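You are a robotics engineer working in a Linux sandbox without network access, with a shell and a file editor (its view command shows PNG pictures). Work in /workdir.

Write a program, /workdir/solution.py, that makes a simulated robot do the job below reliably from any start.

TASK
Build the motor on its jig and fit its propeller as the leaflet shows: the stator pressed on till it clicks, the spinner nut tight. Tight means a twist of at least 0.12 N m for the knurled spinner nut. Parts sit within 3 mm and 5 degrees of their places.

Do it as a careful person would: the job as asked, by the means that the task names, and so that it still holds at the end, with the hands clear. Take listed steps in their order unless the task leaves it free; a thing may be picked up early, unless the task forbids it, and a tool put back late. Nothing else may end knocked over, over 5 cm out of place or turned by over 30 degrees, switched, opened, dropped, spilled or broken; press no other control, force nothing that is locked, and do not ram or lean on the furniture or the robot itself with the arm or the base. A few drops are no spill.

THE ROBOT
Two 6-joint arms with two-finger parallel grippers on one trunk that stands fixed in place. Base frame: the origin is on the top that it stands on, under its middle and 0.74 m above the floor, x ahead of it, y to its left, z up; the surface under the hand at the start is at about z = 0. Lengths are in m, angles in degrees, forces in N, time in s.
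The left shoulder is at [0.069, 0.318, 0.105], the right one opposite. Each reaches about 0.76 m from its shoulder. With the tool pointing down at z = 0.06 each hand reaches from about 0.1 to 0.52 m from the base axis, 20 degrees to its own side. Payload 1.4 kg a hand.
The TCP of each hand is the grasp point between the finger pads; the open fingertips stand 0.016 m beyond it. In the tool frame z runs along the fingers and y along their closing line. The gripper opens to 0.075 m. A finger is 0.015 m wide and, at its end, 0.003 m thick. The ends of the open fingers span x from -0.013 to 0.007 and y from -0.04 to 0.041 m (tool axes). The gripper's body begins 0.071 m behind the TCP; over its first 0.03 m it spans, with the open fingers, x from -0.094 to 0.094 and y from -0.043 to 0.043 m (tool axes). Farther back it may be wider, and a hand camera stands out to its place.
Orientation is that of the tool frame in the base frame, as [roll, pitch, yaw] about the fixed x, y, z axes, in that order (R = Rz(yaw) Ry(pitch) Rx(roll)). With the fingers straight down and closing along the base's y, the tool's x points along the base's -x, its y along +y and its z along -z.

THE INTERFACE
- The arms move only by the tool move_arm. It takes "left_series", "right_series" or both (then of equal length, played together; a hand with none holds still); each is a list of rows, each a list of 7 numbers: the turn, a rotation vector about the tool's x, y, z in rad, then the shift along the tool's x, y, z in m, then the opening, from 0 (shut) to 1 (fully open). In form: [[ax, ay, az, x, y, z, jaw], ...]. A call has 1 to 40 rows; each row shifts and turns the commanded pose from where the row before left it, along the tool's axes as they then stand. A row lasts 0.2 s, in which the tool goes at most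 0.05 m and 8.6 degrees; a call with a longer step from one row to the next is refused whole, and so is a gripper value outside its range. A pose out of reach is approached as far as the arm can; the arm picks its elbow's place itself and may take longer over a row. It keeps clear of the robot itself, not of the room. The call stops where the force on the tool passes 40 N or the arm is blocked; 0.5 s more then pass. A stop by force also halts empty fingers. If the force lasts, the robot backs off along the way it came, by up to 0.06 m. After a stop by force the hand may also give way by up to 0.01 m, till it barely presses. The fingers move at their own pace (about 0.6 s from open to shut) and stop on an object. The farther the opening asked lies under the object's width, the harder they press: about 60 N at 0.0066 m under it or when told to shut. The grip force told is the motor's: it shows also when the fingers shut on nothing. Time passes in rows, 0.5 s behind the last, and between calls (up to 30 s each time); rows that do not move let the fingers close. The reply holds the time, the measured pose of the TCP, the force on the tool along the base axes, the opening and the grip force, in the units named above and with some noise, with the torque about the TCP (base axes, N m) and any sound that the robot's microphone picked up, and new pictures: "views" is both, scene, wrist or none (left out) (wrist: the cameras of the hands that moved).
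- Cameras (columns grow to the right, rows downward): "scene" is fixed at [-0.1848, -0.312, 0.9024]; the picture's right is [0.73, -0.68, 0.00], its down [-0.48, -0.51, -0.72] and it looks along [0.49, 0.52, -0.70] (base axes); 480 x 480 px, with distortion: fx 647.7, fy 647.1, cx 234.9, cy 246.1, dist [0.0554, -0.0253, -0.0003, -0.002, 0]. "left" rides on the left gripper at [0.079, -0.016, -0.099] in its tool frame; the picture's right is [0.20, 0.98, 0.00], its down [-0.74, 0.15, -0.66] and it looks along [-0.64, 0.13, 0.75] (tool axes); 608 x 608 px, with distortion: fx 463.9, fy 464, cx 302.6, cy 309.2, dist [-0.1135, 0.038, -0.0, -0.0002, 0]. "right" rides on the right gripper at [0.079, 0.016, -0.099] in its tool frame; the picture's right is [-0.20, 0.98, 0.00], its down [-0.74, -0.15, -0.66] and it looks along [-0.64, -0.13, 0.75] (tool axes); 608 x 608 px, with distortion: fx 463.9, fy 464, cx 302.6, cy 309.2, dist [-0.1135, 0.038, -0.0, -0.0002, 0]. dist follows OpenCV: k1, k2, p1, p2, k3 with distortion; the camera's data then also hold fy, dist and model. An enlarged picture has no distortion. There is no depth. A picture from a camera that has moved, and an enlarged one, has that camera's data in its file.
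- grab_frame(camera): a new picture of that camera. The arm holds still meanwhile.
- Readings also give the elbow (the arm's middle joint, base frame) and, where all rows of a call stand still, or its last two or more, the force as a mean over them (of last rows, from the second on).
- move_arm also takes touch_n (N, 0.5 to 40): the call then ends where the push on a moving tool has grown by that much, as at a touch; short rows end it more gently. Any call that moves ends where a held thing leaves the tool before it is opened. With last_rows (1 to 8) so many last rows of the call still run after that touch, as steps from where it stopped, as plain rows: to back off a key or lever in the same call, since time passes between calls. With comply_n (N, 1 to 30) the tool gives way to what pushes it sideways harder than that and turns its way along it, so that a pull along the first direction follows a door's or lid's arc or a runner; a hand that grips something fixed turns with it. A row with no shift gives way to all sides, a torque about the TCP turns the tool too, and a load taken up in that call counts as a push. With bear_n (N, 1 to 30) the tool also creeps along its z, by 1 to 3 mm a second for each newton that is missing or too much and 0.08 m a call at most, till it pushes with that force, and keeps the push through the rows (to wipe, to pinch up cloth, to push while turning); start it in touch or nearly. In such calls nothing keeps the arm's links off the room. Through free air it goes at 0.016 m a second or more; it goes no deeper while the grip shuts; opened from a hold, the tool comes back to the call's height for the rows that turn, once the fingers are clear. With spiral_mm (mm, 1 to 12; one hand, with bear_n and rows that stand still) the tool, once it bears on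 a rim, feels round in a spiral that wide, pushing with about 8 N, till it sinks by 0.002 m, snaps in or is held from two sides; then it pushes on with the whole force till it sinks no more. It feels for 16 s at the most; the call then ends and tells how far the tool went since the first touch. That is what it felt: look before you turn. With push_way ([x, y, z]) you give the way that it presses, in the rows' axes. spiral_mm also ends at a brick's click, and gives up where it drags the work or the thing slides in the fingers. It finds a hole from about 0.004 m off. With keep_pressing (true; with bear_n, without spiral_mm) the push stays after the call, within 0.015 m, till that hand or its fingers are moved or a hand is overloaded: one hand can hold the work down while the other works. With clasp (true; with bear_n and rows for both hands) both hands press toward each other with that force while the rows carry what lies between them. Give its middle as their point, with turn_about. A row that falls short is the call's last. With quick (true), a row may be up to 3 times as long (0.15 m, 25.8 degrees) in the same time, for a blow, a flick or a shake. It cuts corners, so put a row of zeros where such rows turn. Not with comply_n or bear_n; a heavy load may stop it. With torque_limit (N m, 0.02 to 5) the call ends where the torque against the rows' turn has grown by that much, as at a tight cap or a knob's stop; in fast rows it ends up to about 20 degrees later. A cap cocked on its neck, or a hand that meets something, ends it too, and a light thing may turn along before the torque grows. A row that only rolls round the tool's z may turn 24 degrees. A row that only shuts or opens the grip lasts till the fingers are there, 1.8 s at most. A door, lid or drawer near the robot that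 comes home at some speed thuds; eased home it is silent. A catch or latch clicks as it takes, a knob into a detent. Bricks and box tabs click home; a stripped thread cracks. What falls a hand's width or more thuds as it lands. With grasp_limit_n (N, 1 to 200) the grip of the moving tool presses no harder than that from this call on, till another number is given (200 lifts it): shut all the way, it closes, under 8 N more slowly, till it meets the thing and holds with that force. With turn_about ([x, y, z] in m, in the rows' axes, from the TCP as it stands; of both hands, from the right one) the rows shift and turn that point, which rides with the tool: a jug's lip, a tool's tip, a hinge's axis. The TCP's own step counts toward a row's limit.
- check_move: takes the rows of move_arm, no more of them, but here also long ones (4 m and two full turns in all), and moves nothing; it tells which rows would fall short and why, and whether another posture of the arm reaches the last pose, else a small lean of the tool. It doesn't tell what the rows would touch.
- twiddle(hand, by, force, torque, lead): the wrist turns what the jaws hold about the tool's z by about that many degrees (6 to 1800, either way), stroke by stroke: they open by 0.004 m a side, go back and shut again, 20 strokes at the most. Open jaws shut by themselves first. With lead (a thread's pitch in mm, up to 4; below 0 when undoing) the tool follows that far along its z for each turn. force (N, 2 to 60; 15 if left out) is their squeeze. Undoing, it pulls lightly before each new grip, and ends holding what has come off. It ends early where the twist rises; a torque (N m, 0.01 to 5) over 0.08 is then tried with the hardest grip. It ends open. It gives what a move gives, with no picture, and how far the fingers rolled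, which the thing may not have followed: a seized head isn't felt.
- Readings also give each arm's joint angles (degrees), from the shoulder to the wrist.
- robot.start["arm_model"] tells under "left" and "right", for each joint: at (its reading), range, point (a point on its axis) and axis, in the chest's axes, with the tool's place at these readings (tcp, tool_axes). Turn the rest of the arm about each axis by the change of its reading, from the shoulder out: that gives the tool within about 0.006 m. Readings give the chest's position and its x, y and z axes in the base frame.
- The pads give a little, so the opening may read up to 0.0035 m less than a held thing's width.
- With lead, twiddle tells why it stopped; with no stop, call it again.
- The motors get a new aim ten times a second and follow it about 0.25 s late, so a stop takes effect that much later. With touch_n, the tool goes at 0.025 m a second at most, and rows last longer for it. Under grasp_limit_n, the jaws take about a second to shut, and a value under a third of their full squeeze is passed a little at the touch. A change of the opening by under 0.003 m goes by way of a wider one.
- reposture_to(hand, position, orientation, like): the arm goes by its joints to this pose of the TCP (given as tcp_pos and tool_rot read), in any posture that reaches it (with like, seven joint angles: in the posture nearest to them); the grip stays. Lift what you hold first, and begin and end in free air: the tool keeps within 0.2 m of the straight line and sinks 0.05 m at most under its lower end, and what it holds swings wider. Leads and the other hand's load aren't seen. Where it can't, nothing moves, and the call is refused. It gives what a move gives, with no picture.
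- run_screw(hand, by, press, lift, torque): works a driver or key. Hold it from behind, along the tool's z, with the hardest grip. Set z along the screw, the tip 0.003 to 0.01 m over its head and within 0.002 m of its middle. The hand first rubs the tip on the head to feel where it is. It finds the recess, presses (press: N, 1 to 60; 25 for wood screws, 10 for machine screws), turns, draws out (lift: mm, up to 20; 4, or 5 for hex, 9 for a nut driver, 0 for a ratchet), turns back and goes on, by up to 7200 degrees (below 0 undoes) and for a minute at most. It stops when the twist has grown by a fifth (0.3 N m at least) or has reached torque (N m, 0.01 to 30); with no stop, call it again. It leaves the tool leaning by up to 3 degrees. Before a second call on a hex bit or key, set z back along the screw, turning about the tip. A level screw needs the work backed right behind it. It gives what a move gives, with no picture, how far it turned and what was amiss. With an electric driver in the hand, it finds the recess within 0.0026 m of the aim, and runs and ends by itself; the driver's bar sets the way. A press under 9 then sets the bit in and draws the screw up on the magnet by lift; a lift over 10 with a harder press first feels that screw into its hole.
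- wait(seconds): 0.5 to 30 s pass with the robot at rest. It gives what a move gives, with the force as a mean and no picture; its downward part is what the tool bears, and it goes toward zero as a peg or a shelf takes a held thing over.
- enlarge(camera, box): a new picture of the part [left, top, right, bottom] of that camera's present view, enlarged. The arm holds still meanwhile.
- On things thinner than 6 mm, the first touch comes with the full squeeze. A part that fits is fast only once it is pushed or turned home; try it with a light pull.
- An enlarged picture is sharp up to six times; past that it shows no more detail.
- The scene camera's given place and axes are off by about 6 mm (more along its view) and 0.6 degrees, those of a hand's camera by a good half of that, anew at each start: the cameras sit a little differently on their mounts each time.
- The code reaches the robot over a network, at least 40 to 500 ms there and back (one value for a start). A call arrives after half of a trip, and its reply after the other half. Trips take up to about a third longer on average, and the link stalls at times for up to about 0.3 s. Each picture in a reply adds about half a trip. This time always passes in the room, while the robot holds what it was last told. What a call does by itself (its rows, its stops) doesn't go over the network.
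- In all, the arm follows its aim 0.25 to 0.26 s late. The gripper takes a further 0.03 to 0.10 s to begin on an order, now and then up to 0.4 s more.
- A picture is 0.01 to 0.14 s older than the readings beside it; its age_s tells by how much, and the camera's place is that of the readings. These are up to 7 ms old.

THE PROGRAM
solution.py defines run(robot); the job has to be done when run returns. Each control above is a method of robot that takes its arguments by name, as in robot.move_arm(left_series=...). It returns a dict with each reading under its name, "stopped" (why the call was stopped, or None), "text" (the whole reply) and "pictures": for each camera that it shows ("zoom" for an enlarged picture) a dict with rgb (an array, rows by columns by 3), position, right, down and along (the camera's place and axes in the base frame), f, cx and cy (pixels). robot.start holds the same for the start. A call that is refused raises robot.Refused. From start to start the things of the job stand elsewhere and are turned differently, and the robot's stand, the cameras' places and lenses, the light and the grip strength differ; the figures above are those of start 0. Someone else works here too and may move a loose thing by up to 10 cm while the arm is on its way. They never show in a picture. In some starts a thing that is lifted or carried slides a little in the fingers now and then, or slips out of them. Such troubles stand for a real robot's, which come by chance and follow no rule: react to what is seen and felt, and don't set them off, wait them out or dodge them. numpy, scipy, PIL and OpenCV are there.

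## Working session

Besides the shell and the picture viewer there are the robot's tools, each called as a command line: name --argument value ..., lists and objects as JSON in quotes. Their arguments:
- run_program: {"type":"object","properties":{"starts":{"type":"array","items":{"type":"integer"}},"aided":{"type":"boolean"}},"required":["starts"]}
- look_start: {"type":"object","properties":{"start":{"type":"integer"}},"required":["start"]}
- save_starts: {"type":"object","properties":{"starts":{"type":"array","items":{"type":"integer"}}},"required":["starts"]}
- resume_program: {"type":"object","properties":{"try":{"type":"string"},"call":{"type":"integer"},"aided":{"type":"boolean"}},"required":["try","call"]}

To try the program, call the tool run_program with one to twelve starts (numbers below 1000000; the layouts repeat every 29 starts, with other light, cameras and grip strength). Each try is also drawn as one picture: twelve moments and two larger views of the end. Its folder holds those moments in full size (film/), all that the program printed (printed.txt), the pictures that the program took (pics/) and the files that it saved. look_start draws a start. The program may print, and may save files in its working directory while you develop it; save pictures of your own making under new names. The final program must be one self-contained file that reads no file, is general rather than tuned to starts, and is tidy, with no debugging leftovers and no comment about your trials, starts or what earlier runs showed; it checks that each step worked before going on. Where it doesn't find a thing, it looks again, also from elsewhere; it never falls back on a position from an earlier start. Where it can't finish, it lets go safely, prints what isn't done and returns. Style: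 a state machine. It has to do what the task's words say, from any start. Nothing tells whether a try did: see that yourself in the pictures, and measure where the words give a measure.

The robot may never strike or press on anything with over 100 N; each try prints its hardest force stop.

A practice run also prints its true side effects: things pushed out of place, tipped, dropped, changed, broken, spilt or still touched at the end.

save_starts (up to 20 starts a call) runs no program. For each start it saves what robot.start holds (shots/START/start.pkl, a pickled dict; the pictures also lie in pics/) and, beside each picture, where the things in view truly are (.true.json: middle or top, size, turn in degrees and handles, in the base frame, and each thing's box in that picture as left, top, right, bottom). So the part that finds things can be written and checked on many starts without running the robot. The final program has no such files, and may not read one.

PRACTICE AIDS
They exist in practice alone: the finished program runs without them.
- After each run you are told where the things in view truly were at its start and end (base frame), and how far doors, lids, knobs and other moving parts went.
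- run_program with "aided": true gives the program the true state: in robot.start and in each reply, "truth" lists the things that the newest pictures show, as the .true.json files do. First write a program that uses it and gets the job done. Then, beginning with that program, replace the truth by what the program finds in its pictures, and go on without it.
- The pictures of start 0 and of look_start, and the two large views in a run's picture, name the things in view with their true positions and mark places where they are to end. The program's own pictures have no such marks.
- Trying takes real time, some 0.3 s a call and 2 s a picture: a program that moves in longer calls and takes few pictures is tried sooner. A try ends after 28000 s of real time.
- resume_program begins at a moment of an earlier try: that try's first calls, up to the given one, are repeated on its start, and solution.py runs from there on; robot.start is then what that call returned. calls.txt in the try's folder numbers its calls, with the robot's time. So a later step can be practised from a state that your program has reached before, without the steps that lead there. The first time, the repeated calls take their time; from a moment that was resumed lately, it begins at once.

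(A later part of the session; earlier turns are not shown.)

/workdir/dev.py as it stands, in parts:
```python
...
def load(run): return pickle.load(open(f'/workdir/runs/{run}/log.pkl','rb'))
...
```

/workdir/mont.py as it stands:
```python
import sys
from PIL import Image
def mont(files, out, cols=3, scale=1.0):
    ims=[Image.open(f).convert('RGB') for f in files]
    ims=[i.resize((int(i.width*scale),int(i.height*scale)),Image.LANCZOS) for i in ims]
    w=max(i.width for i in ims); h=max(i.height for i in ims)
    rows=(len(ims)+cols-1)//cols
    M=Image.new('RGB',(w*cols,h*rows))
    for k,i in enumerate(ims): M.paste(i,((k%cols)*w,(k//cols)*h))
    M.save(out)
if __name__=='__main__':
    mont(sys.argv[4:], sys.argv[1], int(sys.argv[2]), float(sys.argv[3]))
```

View /workdir/runs/047_start151/film.png

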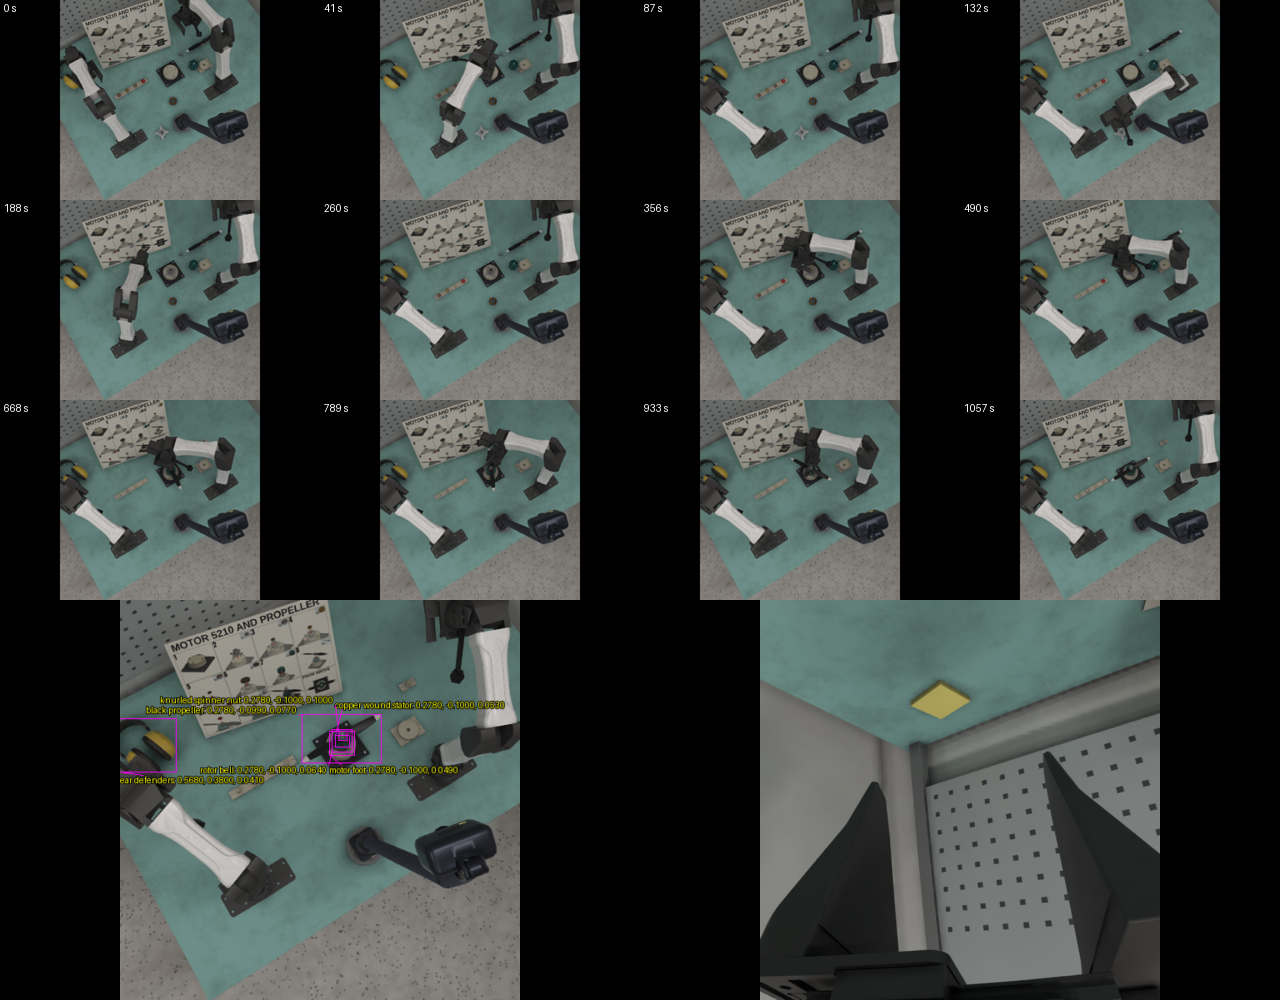

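run_program --starts '[154,155,156,157,158,159,160,161]'

```text
start 154: the program ran to its end; ended at 784 s after 612 calls; force stops 0; side effects: none; picture: runs/048_start154/film.png
truly, at the start (base frame, m): motor foot middle [0.118, 0.512, 0.014], turned 1.0 degrees; ball bearing middle [0.268, 0.513, 0.017], turned -90.0 degrees; ball bearing middle [0.268, 0.409, 0.017], turned -90.0 degrees; brass spacer middle [0.268, 0.461, 0.018], turned -90.0 degrees; rotor bell middle [0.352, -0.009, 0.027], turned -110.0 degrees; black propeller middle [0.288, -0.07, 0.019], turned -90.0 degrees; red washer middle [0.268, 0.357, 0.017], turned -90.0 degrees; copper wound stator middle [0.285, 0.623, 0.007], turned -167.0 degrees; knurled spinner nut middle [0.285, 0.092, 0.013], turned -68.0 degrees; sticky notes middle [0.558, -0.27, 0.005], turned -78.0 degrees; ear defenders middle [0.518, 0.68, 0.041], turned -70.0 degrees; leaflet middle [0.498, 0.33, 0.133], turned -77.0 degrees
truly, at the end (base frame, m): motor foot middle [0.228, 0.2, 0.049], turned -90.0 degrees; rotor bell middle [0.228, 0.201, 0.064], turned 13.0 degrees; black propeller middle [0.228, 0.201, 0.077], turned 91.0 degrees; red washer middle [0.228, 0.201, 0.084], turned -110.0 degrees; copper wound stator middle [0.228, 0.2, 0.053], turned 111.0 degrees; knurled spinner nut middle [0.228, 0.201, 0.1], turned 101.0 degrees; leaflet middle [0.498, 0.33, 0.133], turned -77.0 degrees; sticky notes middle [0.558, -0.27, 0.005], turned -78.0 degrees
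The motor is built and its nut is tight.

start 155: the program ran to its end; ended at 1101 s after 741 calls; force stops 0; side effects: none; picture: runs/048_start155/film.png
truly, at the start (base frame, m): motor foot middle [0.28, -0.027, 0.014], turned 20.0 degrees; ball bearing middle [0.368, 0.163, 0.017], turned -90.0 degrees; ball bearing middle [0.368, 0.059, 0.017], turned -90.0 degrees; brass spacer middle [0.367, 0.095, 0.014], turned -90.0 degrees; rotor bell middle [0.168, -0.14, 0.027], turned 116.0 degrees; black propeller middle [0.388, -0.42, 0.019], turned -90.0 degrees; red washer middle [0.368, 0.007, 0.017], turned -90.0 degrees; copper wound stator middle [0.16, -0.026, 0.007], turned -10.0 degrees; knurled spinner nut middle [0.164, -0.494, 0.013], turned 50.0 degrees; leaflet middle [0.554, -0.186, 0.133], turned -81.0 degrees; ear defenders middle [0.618, 0.33, 0.041], turned -70.0 degrees; sticky notes middle [0.658, -0.62, 0.005], turned -78.0 degrees
truly, at the end (base frame, m): motor foot middle [0.328, -0.15, 0.049], turned 0.0 degrees; rotor bell middle [0.328, -0.15, 0.064], turned 18.0 degrees; black propeller middle [0.328, -0.15, 0.077], turned -89.0 degrees; red washer middle [0.328, -0.15, 0.084], turned 142.0 degrees; copper wound stator middle [0.328, -0.15, 0.053], turned -50.0 degrees; knurled spinner nut middle [0.328, -0.15, 0.1], turned 161.0 degrees; ear defenders middle [0.618, 0.33, 0.041], turned -70.0 degrees; leaflet middle [0.554, -0.186, 0.133], turned -81.0 degrees
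The motor is built and its nut is tight.

start 156: the program ran to its end; ended at 1079 s after 791 calls; force stops 0; side effects: none; picture: runs/048_start156/film.png
truly, at the start (base frame, m): motor foot middle [0.196, 0.121, 0.014], turned -6.0 degrees; ball bearing middle [0.368, 0.363, 0.017], turned -90.0 degrees; ball bearing middle [0.368, 0.259, 0.017], turned -90.0 degrees; brass spacer middle [0.366, 0.328, 0.009], turned -89.0 degrees; rotor bell middle [0.229, -0.259, 0.027], turned -62.0 degrees; black propeller middle [0.388, -0.22, 0.019], turned -90.0 degrees; red washer middle [0.368, 0.207, 0.017], turned -90.0 degrees; copper wound stator middle [0.181, -0.073, 0.007], turned -11.0 degrees; knurled spinner nut middle [0.331, -0.161, 0.013], turned 61.0 degrees; ear defenders middle [0.618, 0.53, 0.041], turned -70.0 degrees; sticky notes middle [0.658, -0.42, 0.005], turned -78.0 degrees; leaflet middle [0.584, 0.01, 0.133], turned -101.0 degrees
truly, at the end (base frame, m): motor foot middle [0.328, 0.05, 0.049], turned 0.0 degrees; rotor bell middle [0.328, 0.051, 0.064], turned 41.0 degrees; black propeller middle [0.328, 0.051, 0.077], turned 90.0 degrees; red washer middle [0.328, 0.051, 0.084], turned -102.0 degrees; copper wound stator middle [0.328, 0.05, 0.053], turned 17.0 degrees; knurled spinner nut middle [0.328, 0.051, 0.1], turned 137.0 degrees; ear defenders middle [0.618, 0.53, 0.041], turned -70.0 degrees
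GRASP: the rotor bell is not to be seen where it should be
The motor is built and its nut is tight.

start 157: the program ran to its end; ended at 949 s after 655 calls; force stops 0; side effects: none; picture: runs/048_start157/film.png
truly, at the start (base frame, m): motor foot middle [0.226, 0.574, 0.014], turned -36.0 degrees; ball bearing middle [0.368, 0.513, 0.017], turned -90.0 degrees; ball bearing middle [0.368, 0.409, 0.017], turned -90.0 degrees; brass spacer middle [0.368, 0.461, 0.018], turned -90.0 degrees; rotor bell middle [0.445, -0.006, 0.027], turned 91.0 degrees; black propeller middle [0.388, -0.07, 0.019], turned -90.0 degrees; red washer middle [0.368, 0.357, 0.017], turned -90.0 degrees; copper wound stator middle [0.228, 0.314, 0.007], turned 146.0 degrees; knurled spinner nut middle [0.19, -0.042, 0.013], turned 52.0 degrees; leaflet middle [0.604, 0.158, 0.133], turned -87.0 degrees; sticky notes middle [0.658, -0.27, 0.005], turned -78.0 degrees
truly, at the end (base frame, m): motor foot middle [0.328, 0.2, 0.049], turned 180.0 degrees; rotor bell middle [0.328, 0.201, 0.064], turned -169.0 degrees; black propeller middle [0.329, 0.201, 0.077], turned 91.0 degrees; red washer middle [0.328, 0.201, 0.084], turned -89.0 degrees; copper wound stator middle [0.328, 0.2, 0.053], turned 80.0 degrees; knurled spinner nut middle [0.328, 0.201, 0.1], turned -96.0 degrees; leaflet middle [0.604, 0.158, 0.133], turned -87.0 degrees
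The motor is built and its nut is tight.

start 158: the program ran to its end; ended at 875 s after 411 calls; force stops 0; side effects: none; picture: runs/048_start158/film.png
truly, at the start (base frame, m): motor foot middle [0.417, 0.4, 0.014], turned 135.0 degrees; ball bearing middle [0.588, 0.279, 0.017], turned -135.0 degrees; ball bearing middle [0.514, 0.206, 0.017], turned -135.0 degrees; brass spacer middle [0.551, 0.243, 0.018], turned -135.0 degrees; rotor bell middle [0.392, 0.171, 0.027], turned -44.0 degrees; black propeller middle [0.19, -0.147, 0.019], turned -135.0 degrees; red washer middle [0.477, 0.169, 0.017], turned -135.0 degrees; copper wound stator middle [0.323, 0.223, 0.007], turned 34.0 degrees; leaflet middle [0.432, -0.164, 0.133], turned -122.0 degrees
truly, at the end (base frame, m): motor foot middle [0.338, 0.086, 0.049], turned 135.0 degrees; ball bearing middle [0.58, 0.271, 0.014], turned 117.0 degrees; ball bearing middle [0.338, 0.086, 0.046], turned 140.0 degrees; brass spacer middle [0.338, 0.087, 0.053], turned -55.0 degrees; rotor bell middle [0.392, 0.171, 0.027], turned -44.0 degrees; black propeller middle [0.19, -0.147, 0.019], turned -135.0 degrees; red washer middle [0.477, 0.169, 0.017], turned -135.0 degrees; copper wound stator middle [0.323, 0.223, 0.007], turned 34.0 degrees; sticky notes middle [0.239, -0.479, 0.005], turned -123.0 degrees; leaflet middle [0.432, -0.164, 0.133], turned -122.0 degrees
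GRASP: the fingers did not close on the bearing
GRASP: the fingers did not close on the bearing
GRASP: the bearing is not to be seen where it should be
INSPECT: there is no way to grasp the bearing
FIND: the bearing is not to be found
Not done: fit the bearing, fit the stator, fit the rotor bell, fit the propeller, fit the red washer, fit the spinner nut, press the stator on till it clicks, tighten the nut, set the propeller square

start 159: the program ran to its end; ended at 1058 s after 809 calls; force stops 0; side effects: none; picture: runs/048_start159/film.png
truly, at the start (base frame, m): motor foot middle [0.247, 0.181, 0.014], turned 178.0 degrees; ball bearing middle [0.37, 0.25, 0.012], turned -89.0 degrees; ball bearing middle [0.368, 0.159, 0.017], turned -90.0 degrees; brass spacer middle [0.368, 0.211, 0.018], turned -90.0 degrees; rotor bell middle [0.188, -0.051, 0.027], turned -176.0 degrees; black propeller middle [0.388, -0.32, 0.019], turned -90.0 degrees; red washer middle [0.368, 0.107, 0.017], turned -90.0 degrees; copper wound stator middle [0.42, -0.133, 0.007], turned -81.0 degrees; knurled spinner nut middle [0.339, -0.201, 0.013], turned 162.0 degrees; ear defenders middle [0.618, 0.43, 0.041], turned -70.0 degrees; leaflet middle [0.564, -0.116, 0.133], turned -90.0 degrees; sticky notes middle [0.658, -0.52, 0.005], turned -78.0 degrees
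truly, at the end (base frame, m): motor foot middle [0.328, -0.05, 0.049], turned 180.0 degrees; rotor bell middle [0.328, -0.05, 0.064], turned -146.0 degrees; black propeller middle [0.327, -0.05, 0.077], turned 91.0 degrees; red washer middle [0.327, -0.05, 0.084], turned 59.0 degrees; copper wound stator middle [0.328, -0.05, 0.053], turned -42.0 degrees; knurled spinner nut middle [0.328, -0.05, 0.1], turned -24.0 degrees; leaflet middle [0.564, -0.116, 0.133], turned -90.0 degrees
GRASP: the brass spacer is not to be seen where it should be
The motor is built and its nut is tight.

start 160: the program ran to its end; ended at 1069 s after 663 calls; force stops 0; side effects: none; picture: runs/048_start160/film.png
truly, at the start (base frame, m): motor foot middle [0.162, 0.478, 0.014], turned -179.0 degrees; ball bearing middle [0.318, 0.513, 0.017], turned -90.0 degrees; ball bearing middle [0.318, 0.409, 0.017], turned -90.0 degrees; brass spacer middle [0.318, 0.461, 0.018], turned -90.0 degrees; rotor bell middle [0.105, -0.03, 0.027], turned -161.0 degrees; black propeller middle [0.338, -0.07, 0.019], turned -90.0 degrees; red washer middle [0.318, 0.357, 0.017], turned -90.0 degrees; copper wound stator middle [0.14, 0.379, 0.007], turned -123.0 degrees; knurled spinner nut middle [0.401, 0.112, 0.013], turned -29.0 degrees; sticky notes middle [0.608, -0.27, 0.005], turned -78.0 degrees; ear defenders middle [0.568, 0.68, 0.041], turned -70.0 degrees; leaflet middle [0.555, 0.105, 0.133], turned -88.0 degrees
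truly, at the end (base frame, m): motor foot middle [0.278, 0.2, 0.049], turned 90.0 degrees; rotor bell middle [0.277, 0.201, 0.064], turned -91.0 degrees; black propeller middle [0.278, 0.2, 0.077], turned 91.0 degrees; red washer middle [0.277, 0.2, 0.084], turned -123.0 degrees; copper wound stator middle [0.278, 0.2, 0.053], turned -81.0 degrees; knurled spinner nut middle [0.277, 0.201, 0.1], turned 157.0 degrees; leaflet middle [0.555, 0.105, 0.133], turned -88.0 degrees; sticky notes middle [0.608, -0.27, 0.005], turned -78.0 degrees
The motor is built and its nut is tight.

start 161: the program ran to its end; ended at 1190 s after 870 calls; force stops 0; side effects: none; picture: runs/048_start161/film.png
truly, at the start (base frame, m): motor foot middle [0.175, -0.054, 0.014], turned 170.0 degrees; ball bearing middle [0.368, 0.263, 0.017], turned -90.0 degrees; ball bearing middle [0.368, 0.159, 0.017], turned -90.0 degrees; brass spacer middle [0.368, 0.211, 0.018], turned -82.0 degrees; rotor bell middle [0.456, -0.242, 0.027], turned -165.0 degrees; black propeller middle [0.388, -0.32, 0.019], turned -90.0 degrees; red washer middle [0.368, 0.107, 0.017], turned -90.0 degrees; copper wound stator middle [0.188, 0.302, 0.007], turned 61.0 degrees; knurled spinner nut middle [0.23, -0.15, 0.013], turned 155.0 degrees; ear defenders middle [0.618, 0.43, 0.041], turned -70.0 degrees; leaflet middle [0.618, 0.06, 0.133], turned -76.0 degrees
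truly, at the end (base frame, m): motor foot middle [0.328, -0.05, 0.049], turned 180.0 degrees; rotor bell middle [0.328, -0.05, 0.064], turned 151.0 degrees; black propeller middle [0.327, -0.05, 0.077], turned -89.0 degrees; red washer middle [0.328, -0.05, 0.084], turned 173.0 degrees; copper wound stator middle [0.328, -0.05, 0.053], turned -15.0 degrees; knurled spinner nut middle [0.328, -0.05, 0.1], turned 145.0 degrees; ear defenders middle [0.618, 0.43, 0.041], turned -70.0 degrees
GRASP: the brass spacer is not to be seen where it should be
FIT: the right arm was stopped: stopped in row 8 (right hand): the held thing left the tool; the commanded pose is now the measured one
CHECK: the stator is not to be seen on the motor
The motor is built and its nut is tight.
```

```bash
cd /workdir; ls runs/048_start158/pics | grep png | tail -75 | tr '\n' ' '; echo; sed -n 150,260p runs/048_start158/calls.txt | awk '{printf "%s:%s:%s ", $1,$2,substr($4,1,4)}'; echo; for r in runs/*; do s=${r##*start}; if [ $((s % 29)) -eq 13 ] && [ -f $r/out.txt ] && [[ $r > runs/036 ]]; then echo "--- $r $(tail -1 $r/printed.txt | cut -c1-60)"; awk '/== FIND bearing/{n++} n>=1' $r/out.txt | grep -E "grasp by|closed|TROUBLE|== (GRASP|RELAY|FIT) |#[0-9]+ bearing \[5" | cut -c1-130 | head -48; fi; done
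```

```text
232_left.png 233_zoom.png 235_zoom.png 238_left.png 239_zoom.png 243_zoom.png 246_zoom.png 251_zoom.png 255_zoom.png 259_zoom.png 260_zoom.png 264_zoom.png 265_zoom.png 268_zoom.png 269_zoom.png 275_zoom.png 276_zoom.png 279_left.png 280_zoom.png 285_zoom.png 288_zoom.png 294_zoom.png 298_zoom.png 302_zoom.png 304_zoom.png 308_zoom.png 309_zoom.png 311_zoom.png 312_zoom.png 318_zoom.png 319_zoom.png 323_left.png 326_left.png 331_right.png 336_left.png 337_zoom.png 342_zoom.png 343_zoom.png 350_left.png 351_zoom.png 358_left.png 359_zoom.png 360_zoom.png 363_left.png 366_left.png 369_left.png 372_left.png 376_left.png 379_left.png 380_zoom.png 381_zoom.png 384_left.png 387_left.png 391_left.png 394_left.png 397_left.png 400_left.png 406_right.png 411_left.png 414_left.png 417_left.png 418_zoom.png 419_zoom.png 423_left.png 426_left.png 429_left.png 432_left.png 435_left.png 436_zoom.png 437_zoom.png 441_left.png 444_left.png 447_left.png 450_left.png 453_left.png 
150:341.0:move 151:342.4:move 152:346.0:move 153:346.5:enla 154:348.1:move 155:349.5:move 156:350.8:move 157:352.1:move 158:353.3:move 159:354.5:move 160:355.8:move 161:358.9:move 162:360.2:move 163:361.4:move 164:364.4:move 165:365.7:move 166:366.2:enla 167:367.9:move 168:369.3:move 169:370.6:move 170:372.0:move 171:373.6:move 172:380.6:move 173:381.8:move 174:383.0:move 175:383.4:grab 176:386.2:enla 177:389.5:move 178:390.9:move 179:392.1:move 180:392.6:enla 181:394.2:move 182:395.5:move 183:396.0:enla 184:399.6:move 185:404.4:move 186:407.1:move 187:408.9:move 188:410.3:move 189:410.8:enla 190:412.4:move 191:413.9:move 192:415.2:move 193:416.6:move 194:418.3:move 195:423.2:move 196:424.5:move 197:425.7:move 198:426.2:grab 199:429.3:enla 200:431.6:enla 201:435.2:move 202:436.6:move 203:437.1:grab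 204:439.7:enla 205:443.9:move 206:445.3:move 207:446.5:move 208:446.9:enla 209:448.6:move 210:449.7:move 211:450.2:enla 212:451.7:move 213:453.1:move 214:454.2:move 215:454.8:enla 216:456.4:move 217:458.0:move 218:459.8:move 219:460.3:enla 220:464.9:move 221:466.1:move 222:467.3:move 223:467.8:enla 224:468.6:enla 225:470.2:move 226:471.4:move 227:475.1:move 228:475.6:enla 229:476.5:enla 230:481.2:move 231:481.7:enla 232:482.5:enla 233:484.2:move 234:486.0:move 235:487.4:move 236:490.7:move 237:491.8:move 238:492.3:enla 239:493.4:enla 240:499.2:move 241:500.4:move 242:500.8:grab 243:502.7:enla 244:508.2:move 245:509.9:move 246:511.2:move 247:511.7:enla 248:513.3:move 249:514.5:move 250:515.0:enla 251:516.5:move 252:517.8:move 253:519.1:move 254:520.3:move 255:521.7:move 256:522.1:enla 257:523.7:move 258:525.2:move 259:526.9:move 260:527.5:enla 
--- runs/043_start100 The motor is built and its nut is tight.
 139.1    grasp by left direct False roll 43 lean 21 skew 21 slope 0 strip -2.4077140096308662
 144.5    #33 bearing [585.1 285.5  16.2] tilt [ 0.1 -0.6] yaw 0.0 sup 0.97 moved [-2.3 -0.3  2.2]
 144.5    grasp by left direct True roll -119 lean -9 skew 9 slope 0 strip -2.369874805088865
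 144.5 == GRASP bearing
 155.3    #34 bearing [585.4 281.3  15.7] tilt [-0.4 -0.6] yaw -0.0 sup 0.98 moved [ 0.4 -4.2 -0.5]
 157.3    #35 bearing [584.5 281.1  15.4] tilt [-0.5 -0.9] yaw -0.0 sup 0.97 moved [-0.9 -0.2 -0.3]
 167.8    #36 bearing [584.5 281.5  14.8] tilt [-0.5 -1. ] yaw -0.0 sup 0.96 moved [-0.   0.3 -0.6]
 172.0    #37 bearing [585.1 282.   14.9] tilt [-0.5 -0.9] yaw -0.0 sup 0.97 moved [0.6 0.5 0.2]
 174.2    closed [ 1.5 -0.8 18.9] w 17.3 51.2
 175.7    #38 bearing [584.9 281.4  35.5] tilt [-0.9 -0.9] yaw 0.1 sup 0.95 moved [-0.1 -0.3  0.2]
 175.7 == FIT bearing
 204.1    grasp by left direct True roll -113 lean 0 skew 1 slope 0 strip 0.8112582952372905
 209.3    grasp by left direct True roll -114 lean 0 skew 1 slope 0 strip 0.7886917711381535
 209.3 == GRASP brass spacer
 230.1    closed [ 0.9  1.  20.7] w 17.0 51.2
 231.5 == FIT brass spacer
 252.9    grasp by left direct True roll 58 lean 3 skew 3 slope 0 strip 0.8139253838383458
 257.4    #71 bearing [511.7 209.7  14.6] tilt [-0.  -0.3] yaw 0.0 sup 0.97 moved [-1.6  0.   2.3]
 257.4    grasp by left direct True roll 58 lean 3 skew 3 slope 0 strip 0.8084732859625847
 257.4 == GRASP bearing
 265.0    #72 bearing [511.4 209.7  13.6] tilt [-0.1 -0.4] yaw 0.0 sup 0.98 moved [-0.3 -0.  -1. ]
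 267.0    #73 bearing [511.3 207.8  14.3] tilt [-0.2 -0.4] yaw -0.0 sup 0.98 moved [-0.  -1.9  0.7]
 270.6    #74 bearing [511.  208.   14.2] tilt [-0.1 -0.3] yaw -0.0 sup 0.98 moved [-0.4  0.1 -0.1]
 272.9 !! TROUBLE GRASP the fingers did not close on the bearing 
 276.2    grasp by left direct True roll -114 lean 0 skew 0 slope 0 strip 0.8084732859625847
 279.0    #76 bearing [510.9 209.7  15.2] tilt [-0.3 -0.4] yaw -0.0 sup 0.98 moved [-0.9 -1.   2.5]
 279.0    grasp by left direct True roll -116 lean 0 skew 0 slope 0 strip 0.787341035804268
 279.0 == GRASP bearing
 289.6    #77 bearing [510.  207.9  13.7] tilt [-0.3 -0.5] yaw -0.0 sup 0.99 moved [-1.  -1.8 -1.5]
 291.6    #78 bearing [510.1 206.8  14. ] tilt [-0.4 -0.5] yaw -0.0 sup 0.98 moved [ 0.1 -1.1  0.3]
 292.9    #79 bearing [510.  207.3  14.7] tilt [-0.4 -0.6] yaw -0.0 sup 0.98 moved [-0.1  0.5  0.7]
 295.4    closed [ 0.5 -0.5 17.6] w 17.4 51.5
 296.8    #80 bearing [506.8 207.7  26. ] tilt [ 0.4 -0.8] yaw -0.0 sup 0.97 moved [-0.1  0.  -0.1]
 296.8 == FIT bearing
 324.1    grasp by left direct True roll -20 lean 0 skew 1 slope 0 strip 
 328.6    grasp by left direct True roll -20 lean 0 skew 0 slope 0 strip 
 328.6 == GRASP stator
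 339.2    closed [-1.2  0.5 19.7] w 43.4 50.0
 340.6 == FIT stator
 371.1    grasp by left direct True roll 0 lean 0 skew 0 slope 0 strip 
 375.2    grasp by left direct True roll 20 lean 0 skew 0 slope 0 strip 
 375.2 == GRASP rotor bell
 386.0    closed [-0.5 -1.1 34.2] w 52.7 51.2
 387.4 == FIT rotor bell
 412.9    grasp by left direct True roll 119 lean 0 skew 2 slope 0 strip 
 418.6    grasp by left direct True roll 119 lean 0 skew 0 slope 0 strip 
 418.6 == GRASP propeller
 436.2    closed [ 0.1  0.6 20.1] w 20.7 51.1
```

View /workdir/runs/048_start158/film.png

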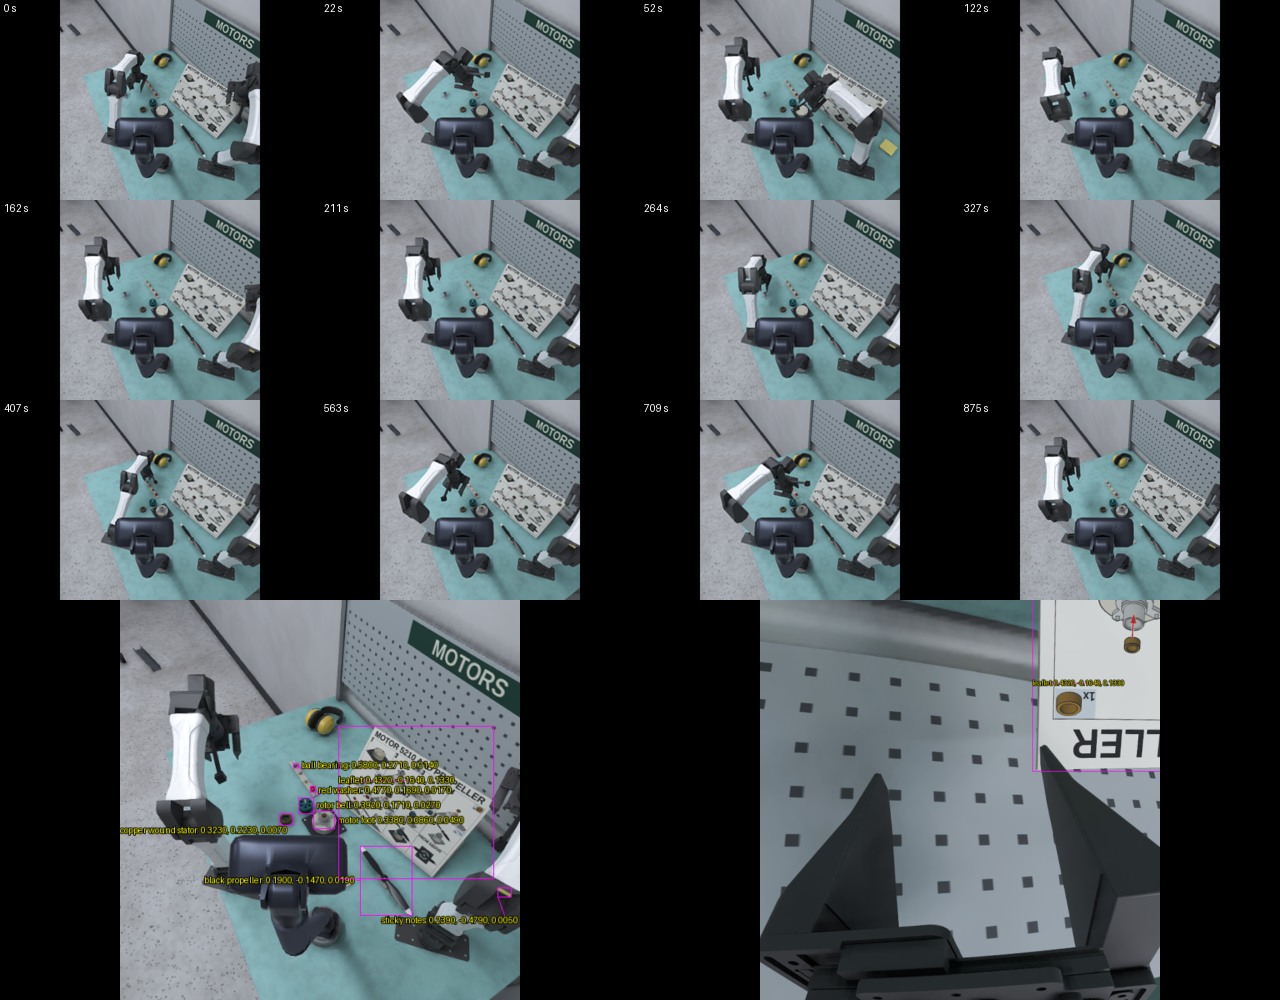

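```bash
cd /workdir; ls runs/048_start158/pics | grep png | awk -F_ '$1>=110 && $1<=240' | tr '\n' ' '; echo; python3 - <<'EOF'
import json,glob,numpy as np,re
for f in sorted(glob.glob('/workdir/runs/048_start158/pics/*.json')):
    n=int(f.split('/')[-1][:3])
    if 150<=n<=440:
        d=json.load(open(f))
        p=d.get('position'); 
        if p and p[0]>0.36: print(f.split('/')[-1][:-5], np.round(p,3), np.round(d['along'],2), np.round(d['right'],2))
EOF
```

```text
110_right.png 116_left.png 119_left.png 123_left.png 124_zoom.png 128_zoom.png 131_zoom.png 134_zoom.png 138_zoom.png 143_zoom.png 144_zoom.png 149_zoom.png 150_zoom.png 152_zoom.png 153_zoom.png 155_zoom.png 156_zoom.png 158_zoom.png 160_zoom.png 166_zoom.png 167_zoom.png 170_left.png 171_zoom.png 176_zoom.png 179_zoom.png 184_zoom.png 198_zoom.png 207_left.png 208_zoom.png 213_zoom.png 216_zoom.png 223_zoom.png 232_left.png 233_zoom.png 235_zoom.png 238_left.png 239_zoom.png 
170_left [0.434 0.275 0.174] [ 0.89  0.07 -0.45] [-0.12  0.99 -0.08]
171_zoom [0.434 0.275 0.174] [ 0.89  0.07 -0.45] [-0.12  0.99 -0.08]
176_zoom [0.606 0.341 0.165] [-0.14 -0.53 -0.84] [ 0.93 -0.36  0.07]
179_zoom [0.604 0.338 0.153] [-0.14 -0.53 -0.84] [ 0.93 -0.35  0.07]
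184_zoom [0.603 0.338 0.146] [-0.13 -0.54 -0.83] [ 0.93 -0.35  0.08]
198_zoom [0.604 0.339 0.146] [-0.12 -0.54 -0.83] [ 0.93 -0.35  0.09]
207_left [0.496 0.201 0.215] [ 0.46  0.59 -0.66] [-0.88  0.36 -0.29]
208_zoom [0.496 0.201 0.215] [ 0.46  0.59 -0.66] [-0.88  0.36 -0.29]
213_zoom [0.508 0.195 0.118] [ 0.59  0.66 -0.47] [-0.78  0.62 -0.1 ]
216_zoom [0.508 0.191 0.101] [ 0.58  0.66 -0.48] [-0.78  0.62 -0.09]
223_zoom [0.511 0.192 0.101] [ 0.59  0.66 -0.47] [-0.78  0.62 -0.11]
232_left [0.479 0.359 0.203] [ 0.61 -0.54 -0.58] [0.75 0.62 0.21]
233_zoom [0.48  0.359 0.204] [ 0.61 -0.54 -0.58] [0.75 0.62 0.21]
235_zoom [0.48  0.359 0.204] [ 0.61 -0.54 -0.58] [0.75 0.62 0.21]
238_left [0.388 0.218 0.203] [ 0.8  -0.07 -0.6 ] [ 0.04  1.   -0.06]
239_zoom [0.388 0.218 0.203] [ 0.8  -0.07 -0.6 ] [ 0.04  1.   -0.06]
243_zoom [0.463 0.136 0.148] [ 0.41  0.55 -0.72] [-0.83  0.56 -0.05]
246_zoom [0.461 0.138 0.137] [ 0.42  0.55 -0.72] [-0.83  0.56 -0.05]
251_zoom [0.462 0.138 0.13 ] [ 0.43  0.55 -0.72] [-0.82  0.57 -0.06]
255_zoom [0.461 0.138 0.146] [ 0.43  0.55 -0.72] [-0.82  0.57 -0.06]
275_zoom [0.36  0.155 0.223] [-0.2  -0.66 -0.72] [ 0.95 -0.32  0.03]
276_zoom [0.36  0.155 0.223] [-0.2  -0.66 -0.72] [ 0.95 -0.32  0.03]
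279_left [0.411 0.243 0.192] [ 0.85  0.   -0.53] [-0.05  1.   -0.07]
280_zoom [0.411 0.243 0.192] [ 0.85  0.   -0.53] [-0.05  1.   -0.07]
285_zoom [0.576 0.321 0.15 ] [-0.18 -0.65 -0.74] [ 0.95 -0.31  0.04]
288_zoom [0.575 0.316 0.142] [-0.18 -0.65 -0.74] [ 0.95 -0.31  0.04]
294_zoom [0.575 0.317 0.134] [-0.17 -0.65 -0.74] [ 0.95 -0.3   0.05]
298_zoom [0.573 0.317 0.153] [-0.16 -0.65 -0.74] [ 0.95 -0.3   0.05]
336_left [0.437 0.266 0.191] [ 0.85  0.05 -0.52] [-0.11  0.99 -0.08]
337_zoom [0.437 0.266 0.191] [ 0.85  0.05 -0.52] [-0.11  0.99 -0.08]
342_zoom [0.589 0.334 0.16 ] [-0.09 -0.57 -0.82] [ 0.97 -0.25  0.06]
343_zoom [0.589 0.334 0.16 ] [-0.09 -0.57 -0.82] [ 0.97 -0.25  0.06]
350_left [0.483 0.189 0.21 ] [ 0.48  0.57 -0.66] [-0.87  0.39 -0.3 ]
351_zoom [0.483 0.189 0.21 ] [ 0.48  0.57 -0.66] [-0.87  0.39 -0.3 ]
358_left [0.471 0.35  0.197] [ 0.6  -0.55 -0.58] [0.77 0.61 0.21]
359_zoom [0.471 0.35  0.197] [ 0.6  -0.55 -0.58] [0.77 0.61 0.21]
360_zoom [0.471 0.35  0.197] [ 0.6  -0.55 -0.58] [0.77 0.61 0.21]
394_left [0.367 0.191 0.363] [-0.08  0.55 -0.83] [-0.78 -0.56 -0.29]
397_left [0.362 0.344 0.353] [-0.03 -0.66 -0.75] [ 0.85 -0.41  0.34]
417_left [0.366 0.1   0.26 ] [ 0.57  0.44 -0.7 ] [-0.75  0.63 -0.21]
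418_zoom [0.366 0.1   0.26 ] [ 0.56  0.44 -0.7 ] [-0.75  0.63 -0.21]
419_zoom [0.366 0.1   0.26 ] [ 0.56  0.44 -0.7 ] [-0.75  0.63 -0.21]
435_left [0.405 0.262 0.231] [ 0.32 -0.66 -0.68] [0.92 0.38 0.08]
436_zoom [0.405 0.262 0.232] [ 0.32 -0.66 -0.68] [0.92 0.38 0.08]
437_zoom [0.405 0.262 0.232] [ 0.32 -0.66 -0.68] [0.92 0.38 0.08]
```

```bash
cd /workdir; P=runs/048_start158/pics; python3 mont.py m.png 4 0.62 $P/{179,184,198,208,216,223,233,337,342,343,351,359}_zoom.png; sed -n 112,150p runs/048_start158/calls.txt | awk '{printf "%s:%s:%s ", $1,$2,substr($4,1,4)}'; cat t32.py | head -50
```

```text
112:278.0:enla 113:283.2:move 114:284.4:move 115:285.6:move 116:286.1:enla 117:286.9:enla 118:288.5:move 119:289.7:move 120:293.3:move 121:293.8:enla 122:294.6:enla 123:299.4:move 124:299.9:enla 125:300.6:enla 126:305.2:move 127:305.7:enla 128:306.5:enla 129:308.2:move 130:308.7:enla 131:309.6:enla 132:311.1:move 133:312.5:move 134:313.9:move 135:316.4:move 136:317.6:move 137:318.0:enla 138:318.9:enla 139:322.9:move 140:324.1:move 141:324.5:grab 142:327.1:enla 143:333.0:move 144:334.3:move 145:335.6:move 146:336.1:enla 147:337.8:move 148:339.0:move 149:339.5:enla 150:341.0:move exec(open('dv.py').read())
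import re
class FakeArm(Arm):
    def __init__(s,side):
        s.side,s.outward=side,1 if side=='left' else -1; s.base=np.array([0.06,0.3*s.outward,0.105]); s.opening=FULL_OPENING; s.offsets=np.zeros(6)
        s.mount=pose((0.079,-0.016*s.outward,-0.099),Rotation.from_matrix(np.array([[0.2*s.outward,0.98,0],[-0.74,0.15*s.outward,-0.66],[-0.64,0.13*s.outward,0.75]]).T).as_matrix())
        s.held=s.hold=None; s.parked=True; s._tool=s.raised(20*DEG*s.outward)
        s.lens=View(dict(rgb=np.zeros((608,608,3),np.uint8),f=464,cx=303,cy=309,dist=[-.1135,.038,0,0,0]),s.mount)
    tool=property(lambda s:s._tool)
if __name__=='__main__':
    R=FakeArm('right'); R.opening=0.034
    for r in pickle.load(open('runs/025_start5/mast.pkl','rb')):
        m=re.search(r'\(row (\d+): the arm would meet the robot',r['text'])
        def gaps(p):
            sh,el,gr=R.limbs(p); return [round(MAST.gap(g).min()*1e3) for g in R.hand(p)+gr]
        if m:
            k=int(m.group(1))-1; print('hit',mm(r['poses'][k][:3,3]),gaps(r['poses'][k]),'last ok',gaps(r['poses'][k-1]))
        elif 'every' in r['text']: print('ok',mm(r['poses'][-1][:3,3]),gaps(r['poses'][-1]), np.min([gaps(p) for p in r['poses']],axis=0))
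```

View /workdir/m.png

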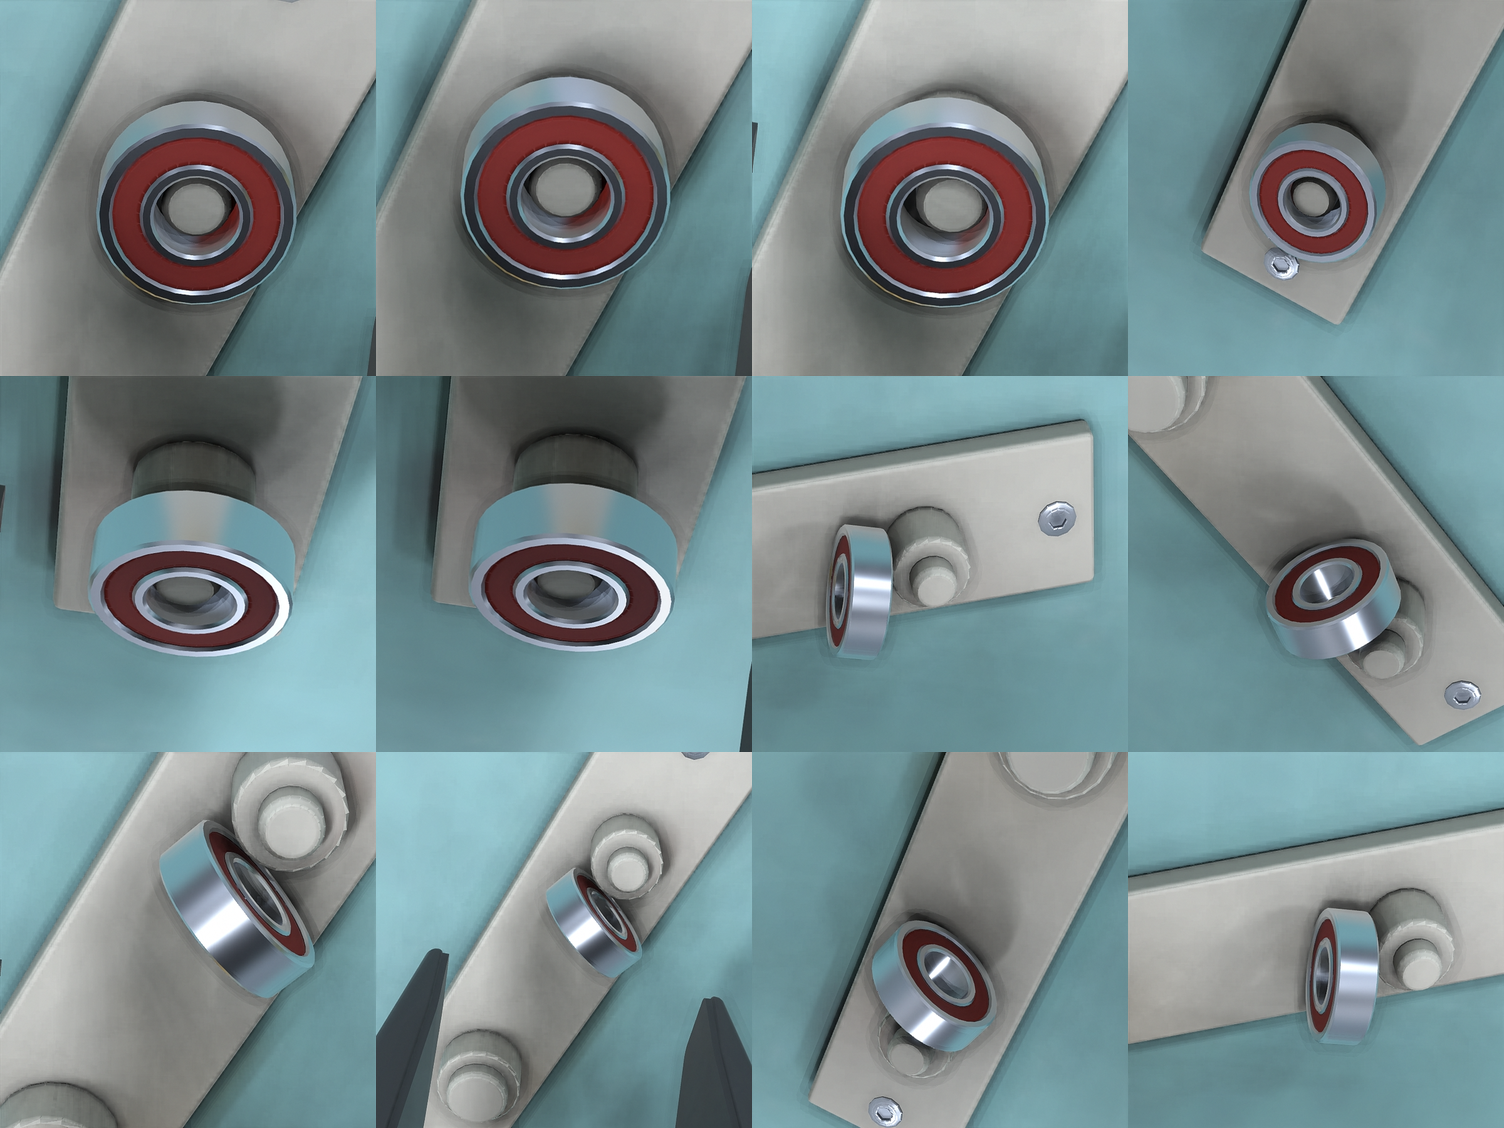

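```bash
cd /workdir && md5sum solution.py old/final_a.py && wc -l solution.py && ls src && ls -d runs/* 2>/dev/null | tail -5; ls
```

```text
6d60d20987f63b58c1e1c24f8bf9bf8c  solution.py
6d60d20987f63b58c1e1c24f8bf9bf8c  old/final_a.py
2524 solution.py
a_geom.py
b_vision.py
c_shapes.py
d_arm.py
e_bench.py
f_plan.py
g_job.py
runs/048_start157
runs/048_start158
runs/048_start159
runs/048_start160
runs/048_start161
__pycache__
dev.py
dv.py
e1.py
e10.py
e11.py
e12.py
e13.py
e14.py
e15.py
e16.py
e17.py
e18.py
e19.py
e2.py
e20.py
e21.py
e22.py
e23.py
e24.py
e25.py
e26.py
e27.py
e28.py
e3.py
e4.py
e5.py
e6.py
e7.py
e8.py
e9.py
ed.py
kin_test.py
m.png
mk.sh
mont.py
old
p1.py
p2.py
p3.py
p4.py
p5.py
p6.py
p7.py
pics
runs
shots
solution.py
src
start0
t1.py
t10.py
t11.py
t12.py
t13.py
t14.py
t15.py
t16.py
t17.py
t18.py
t19.py
t2.py
t20.py
t21.py
t22.py
t23.py
t24.py
t25.py
t26.py
t27.py
t28.py
t3.py
t30.py
t31.py
t32.py
t33.py
t34.py
t35.py
t36.py
t37.py
t38.py
t39.py
t4.py
t40.py
t41.py
t42.py
t43.py
t44.py
t45.py
t46.py
t47.py
t48.py
t49.py
t5.py
t50.py
t51.py
t52.py
t53.py
t54.py
t55.py
t56.py
t57.py
t58.py
t59.py
t6.py
t60.py
t61.py
t62.py
t63.py
t64.py
t7.py
t8.py
t9.py
v
xd.py
xe.py
xg.py
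xl.py
xlib.py
xn.py
xp.py
xs.py
xt.py
```

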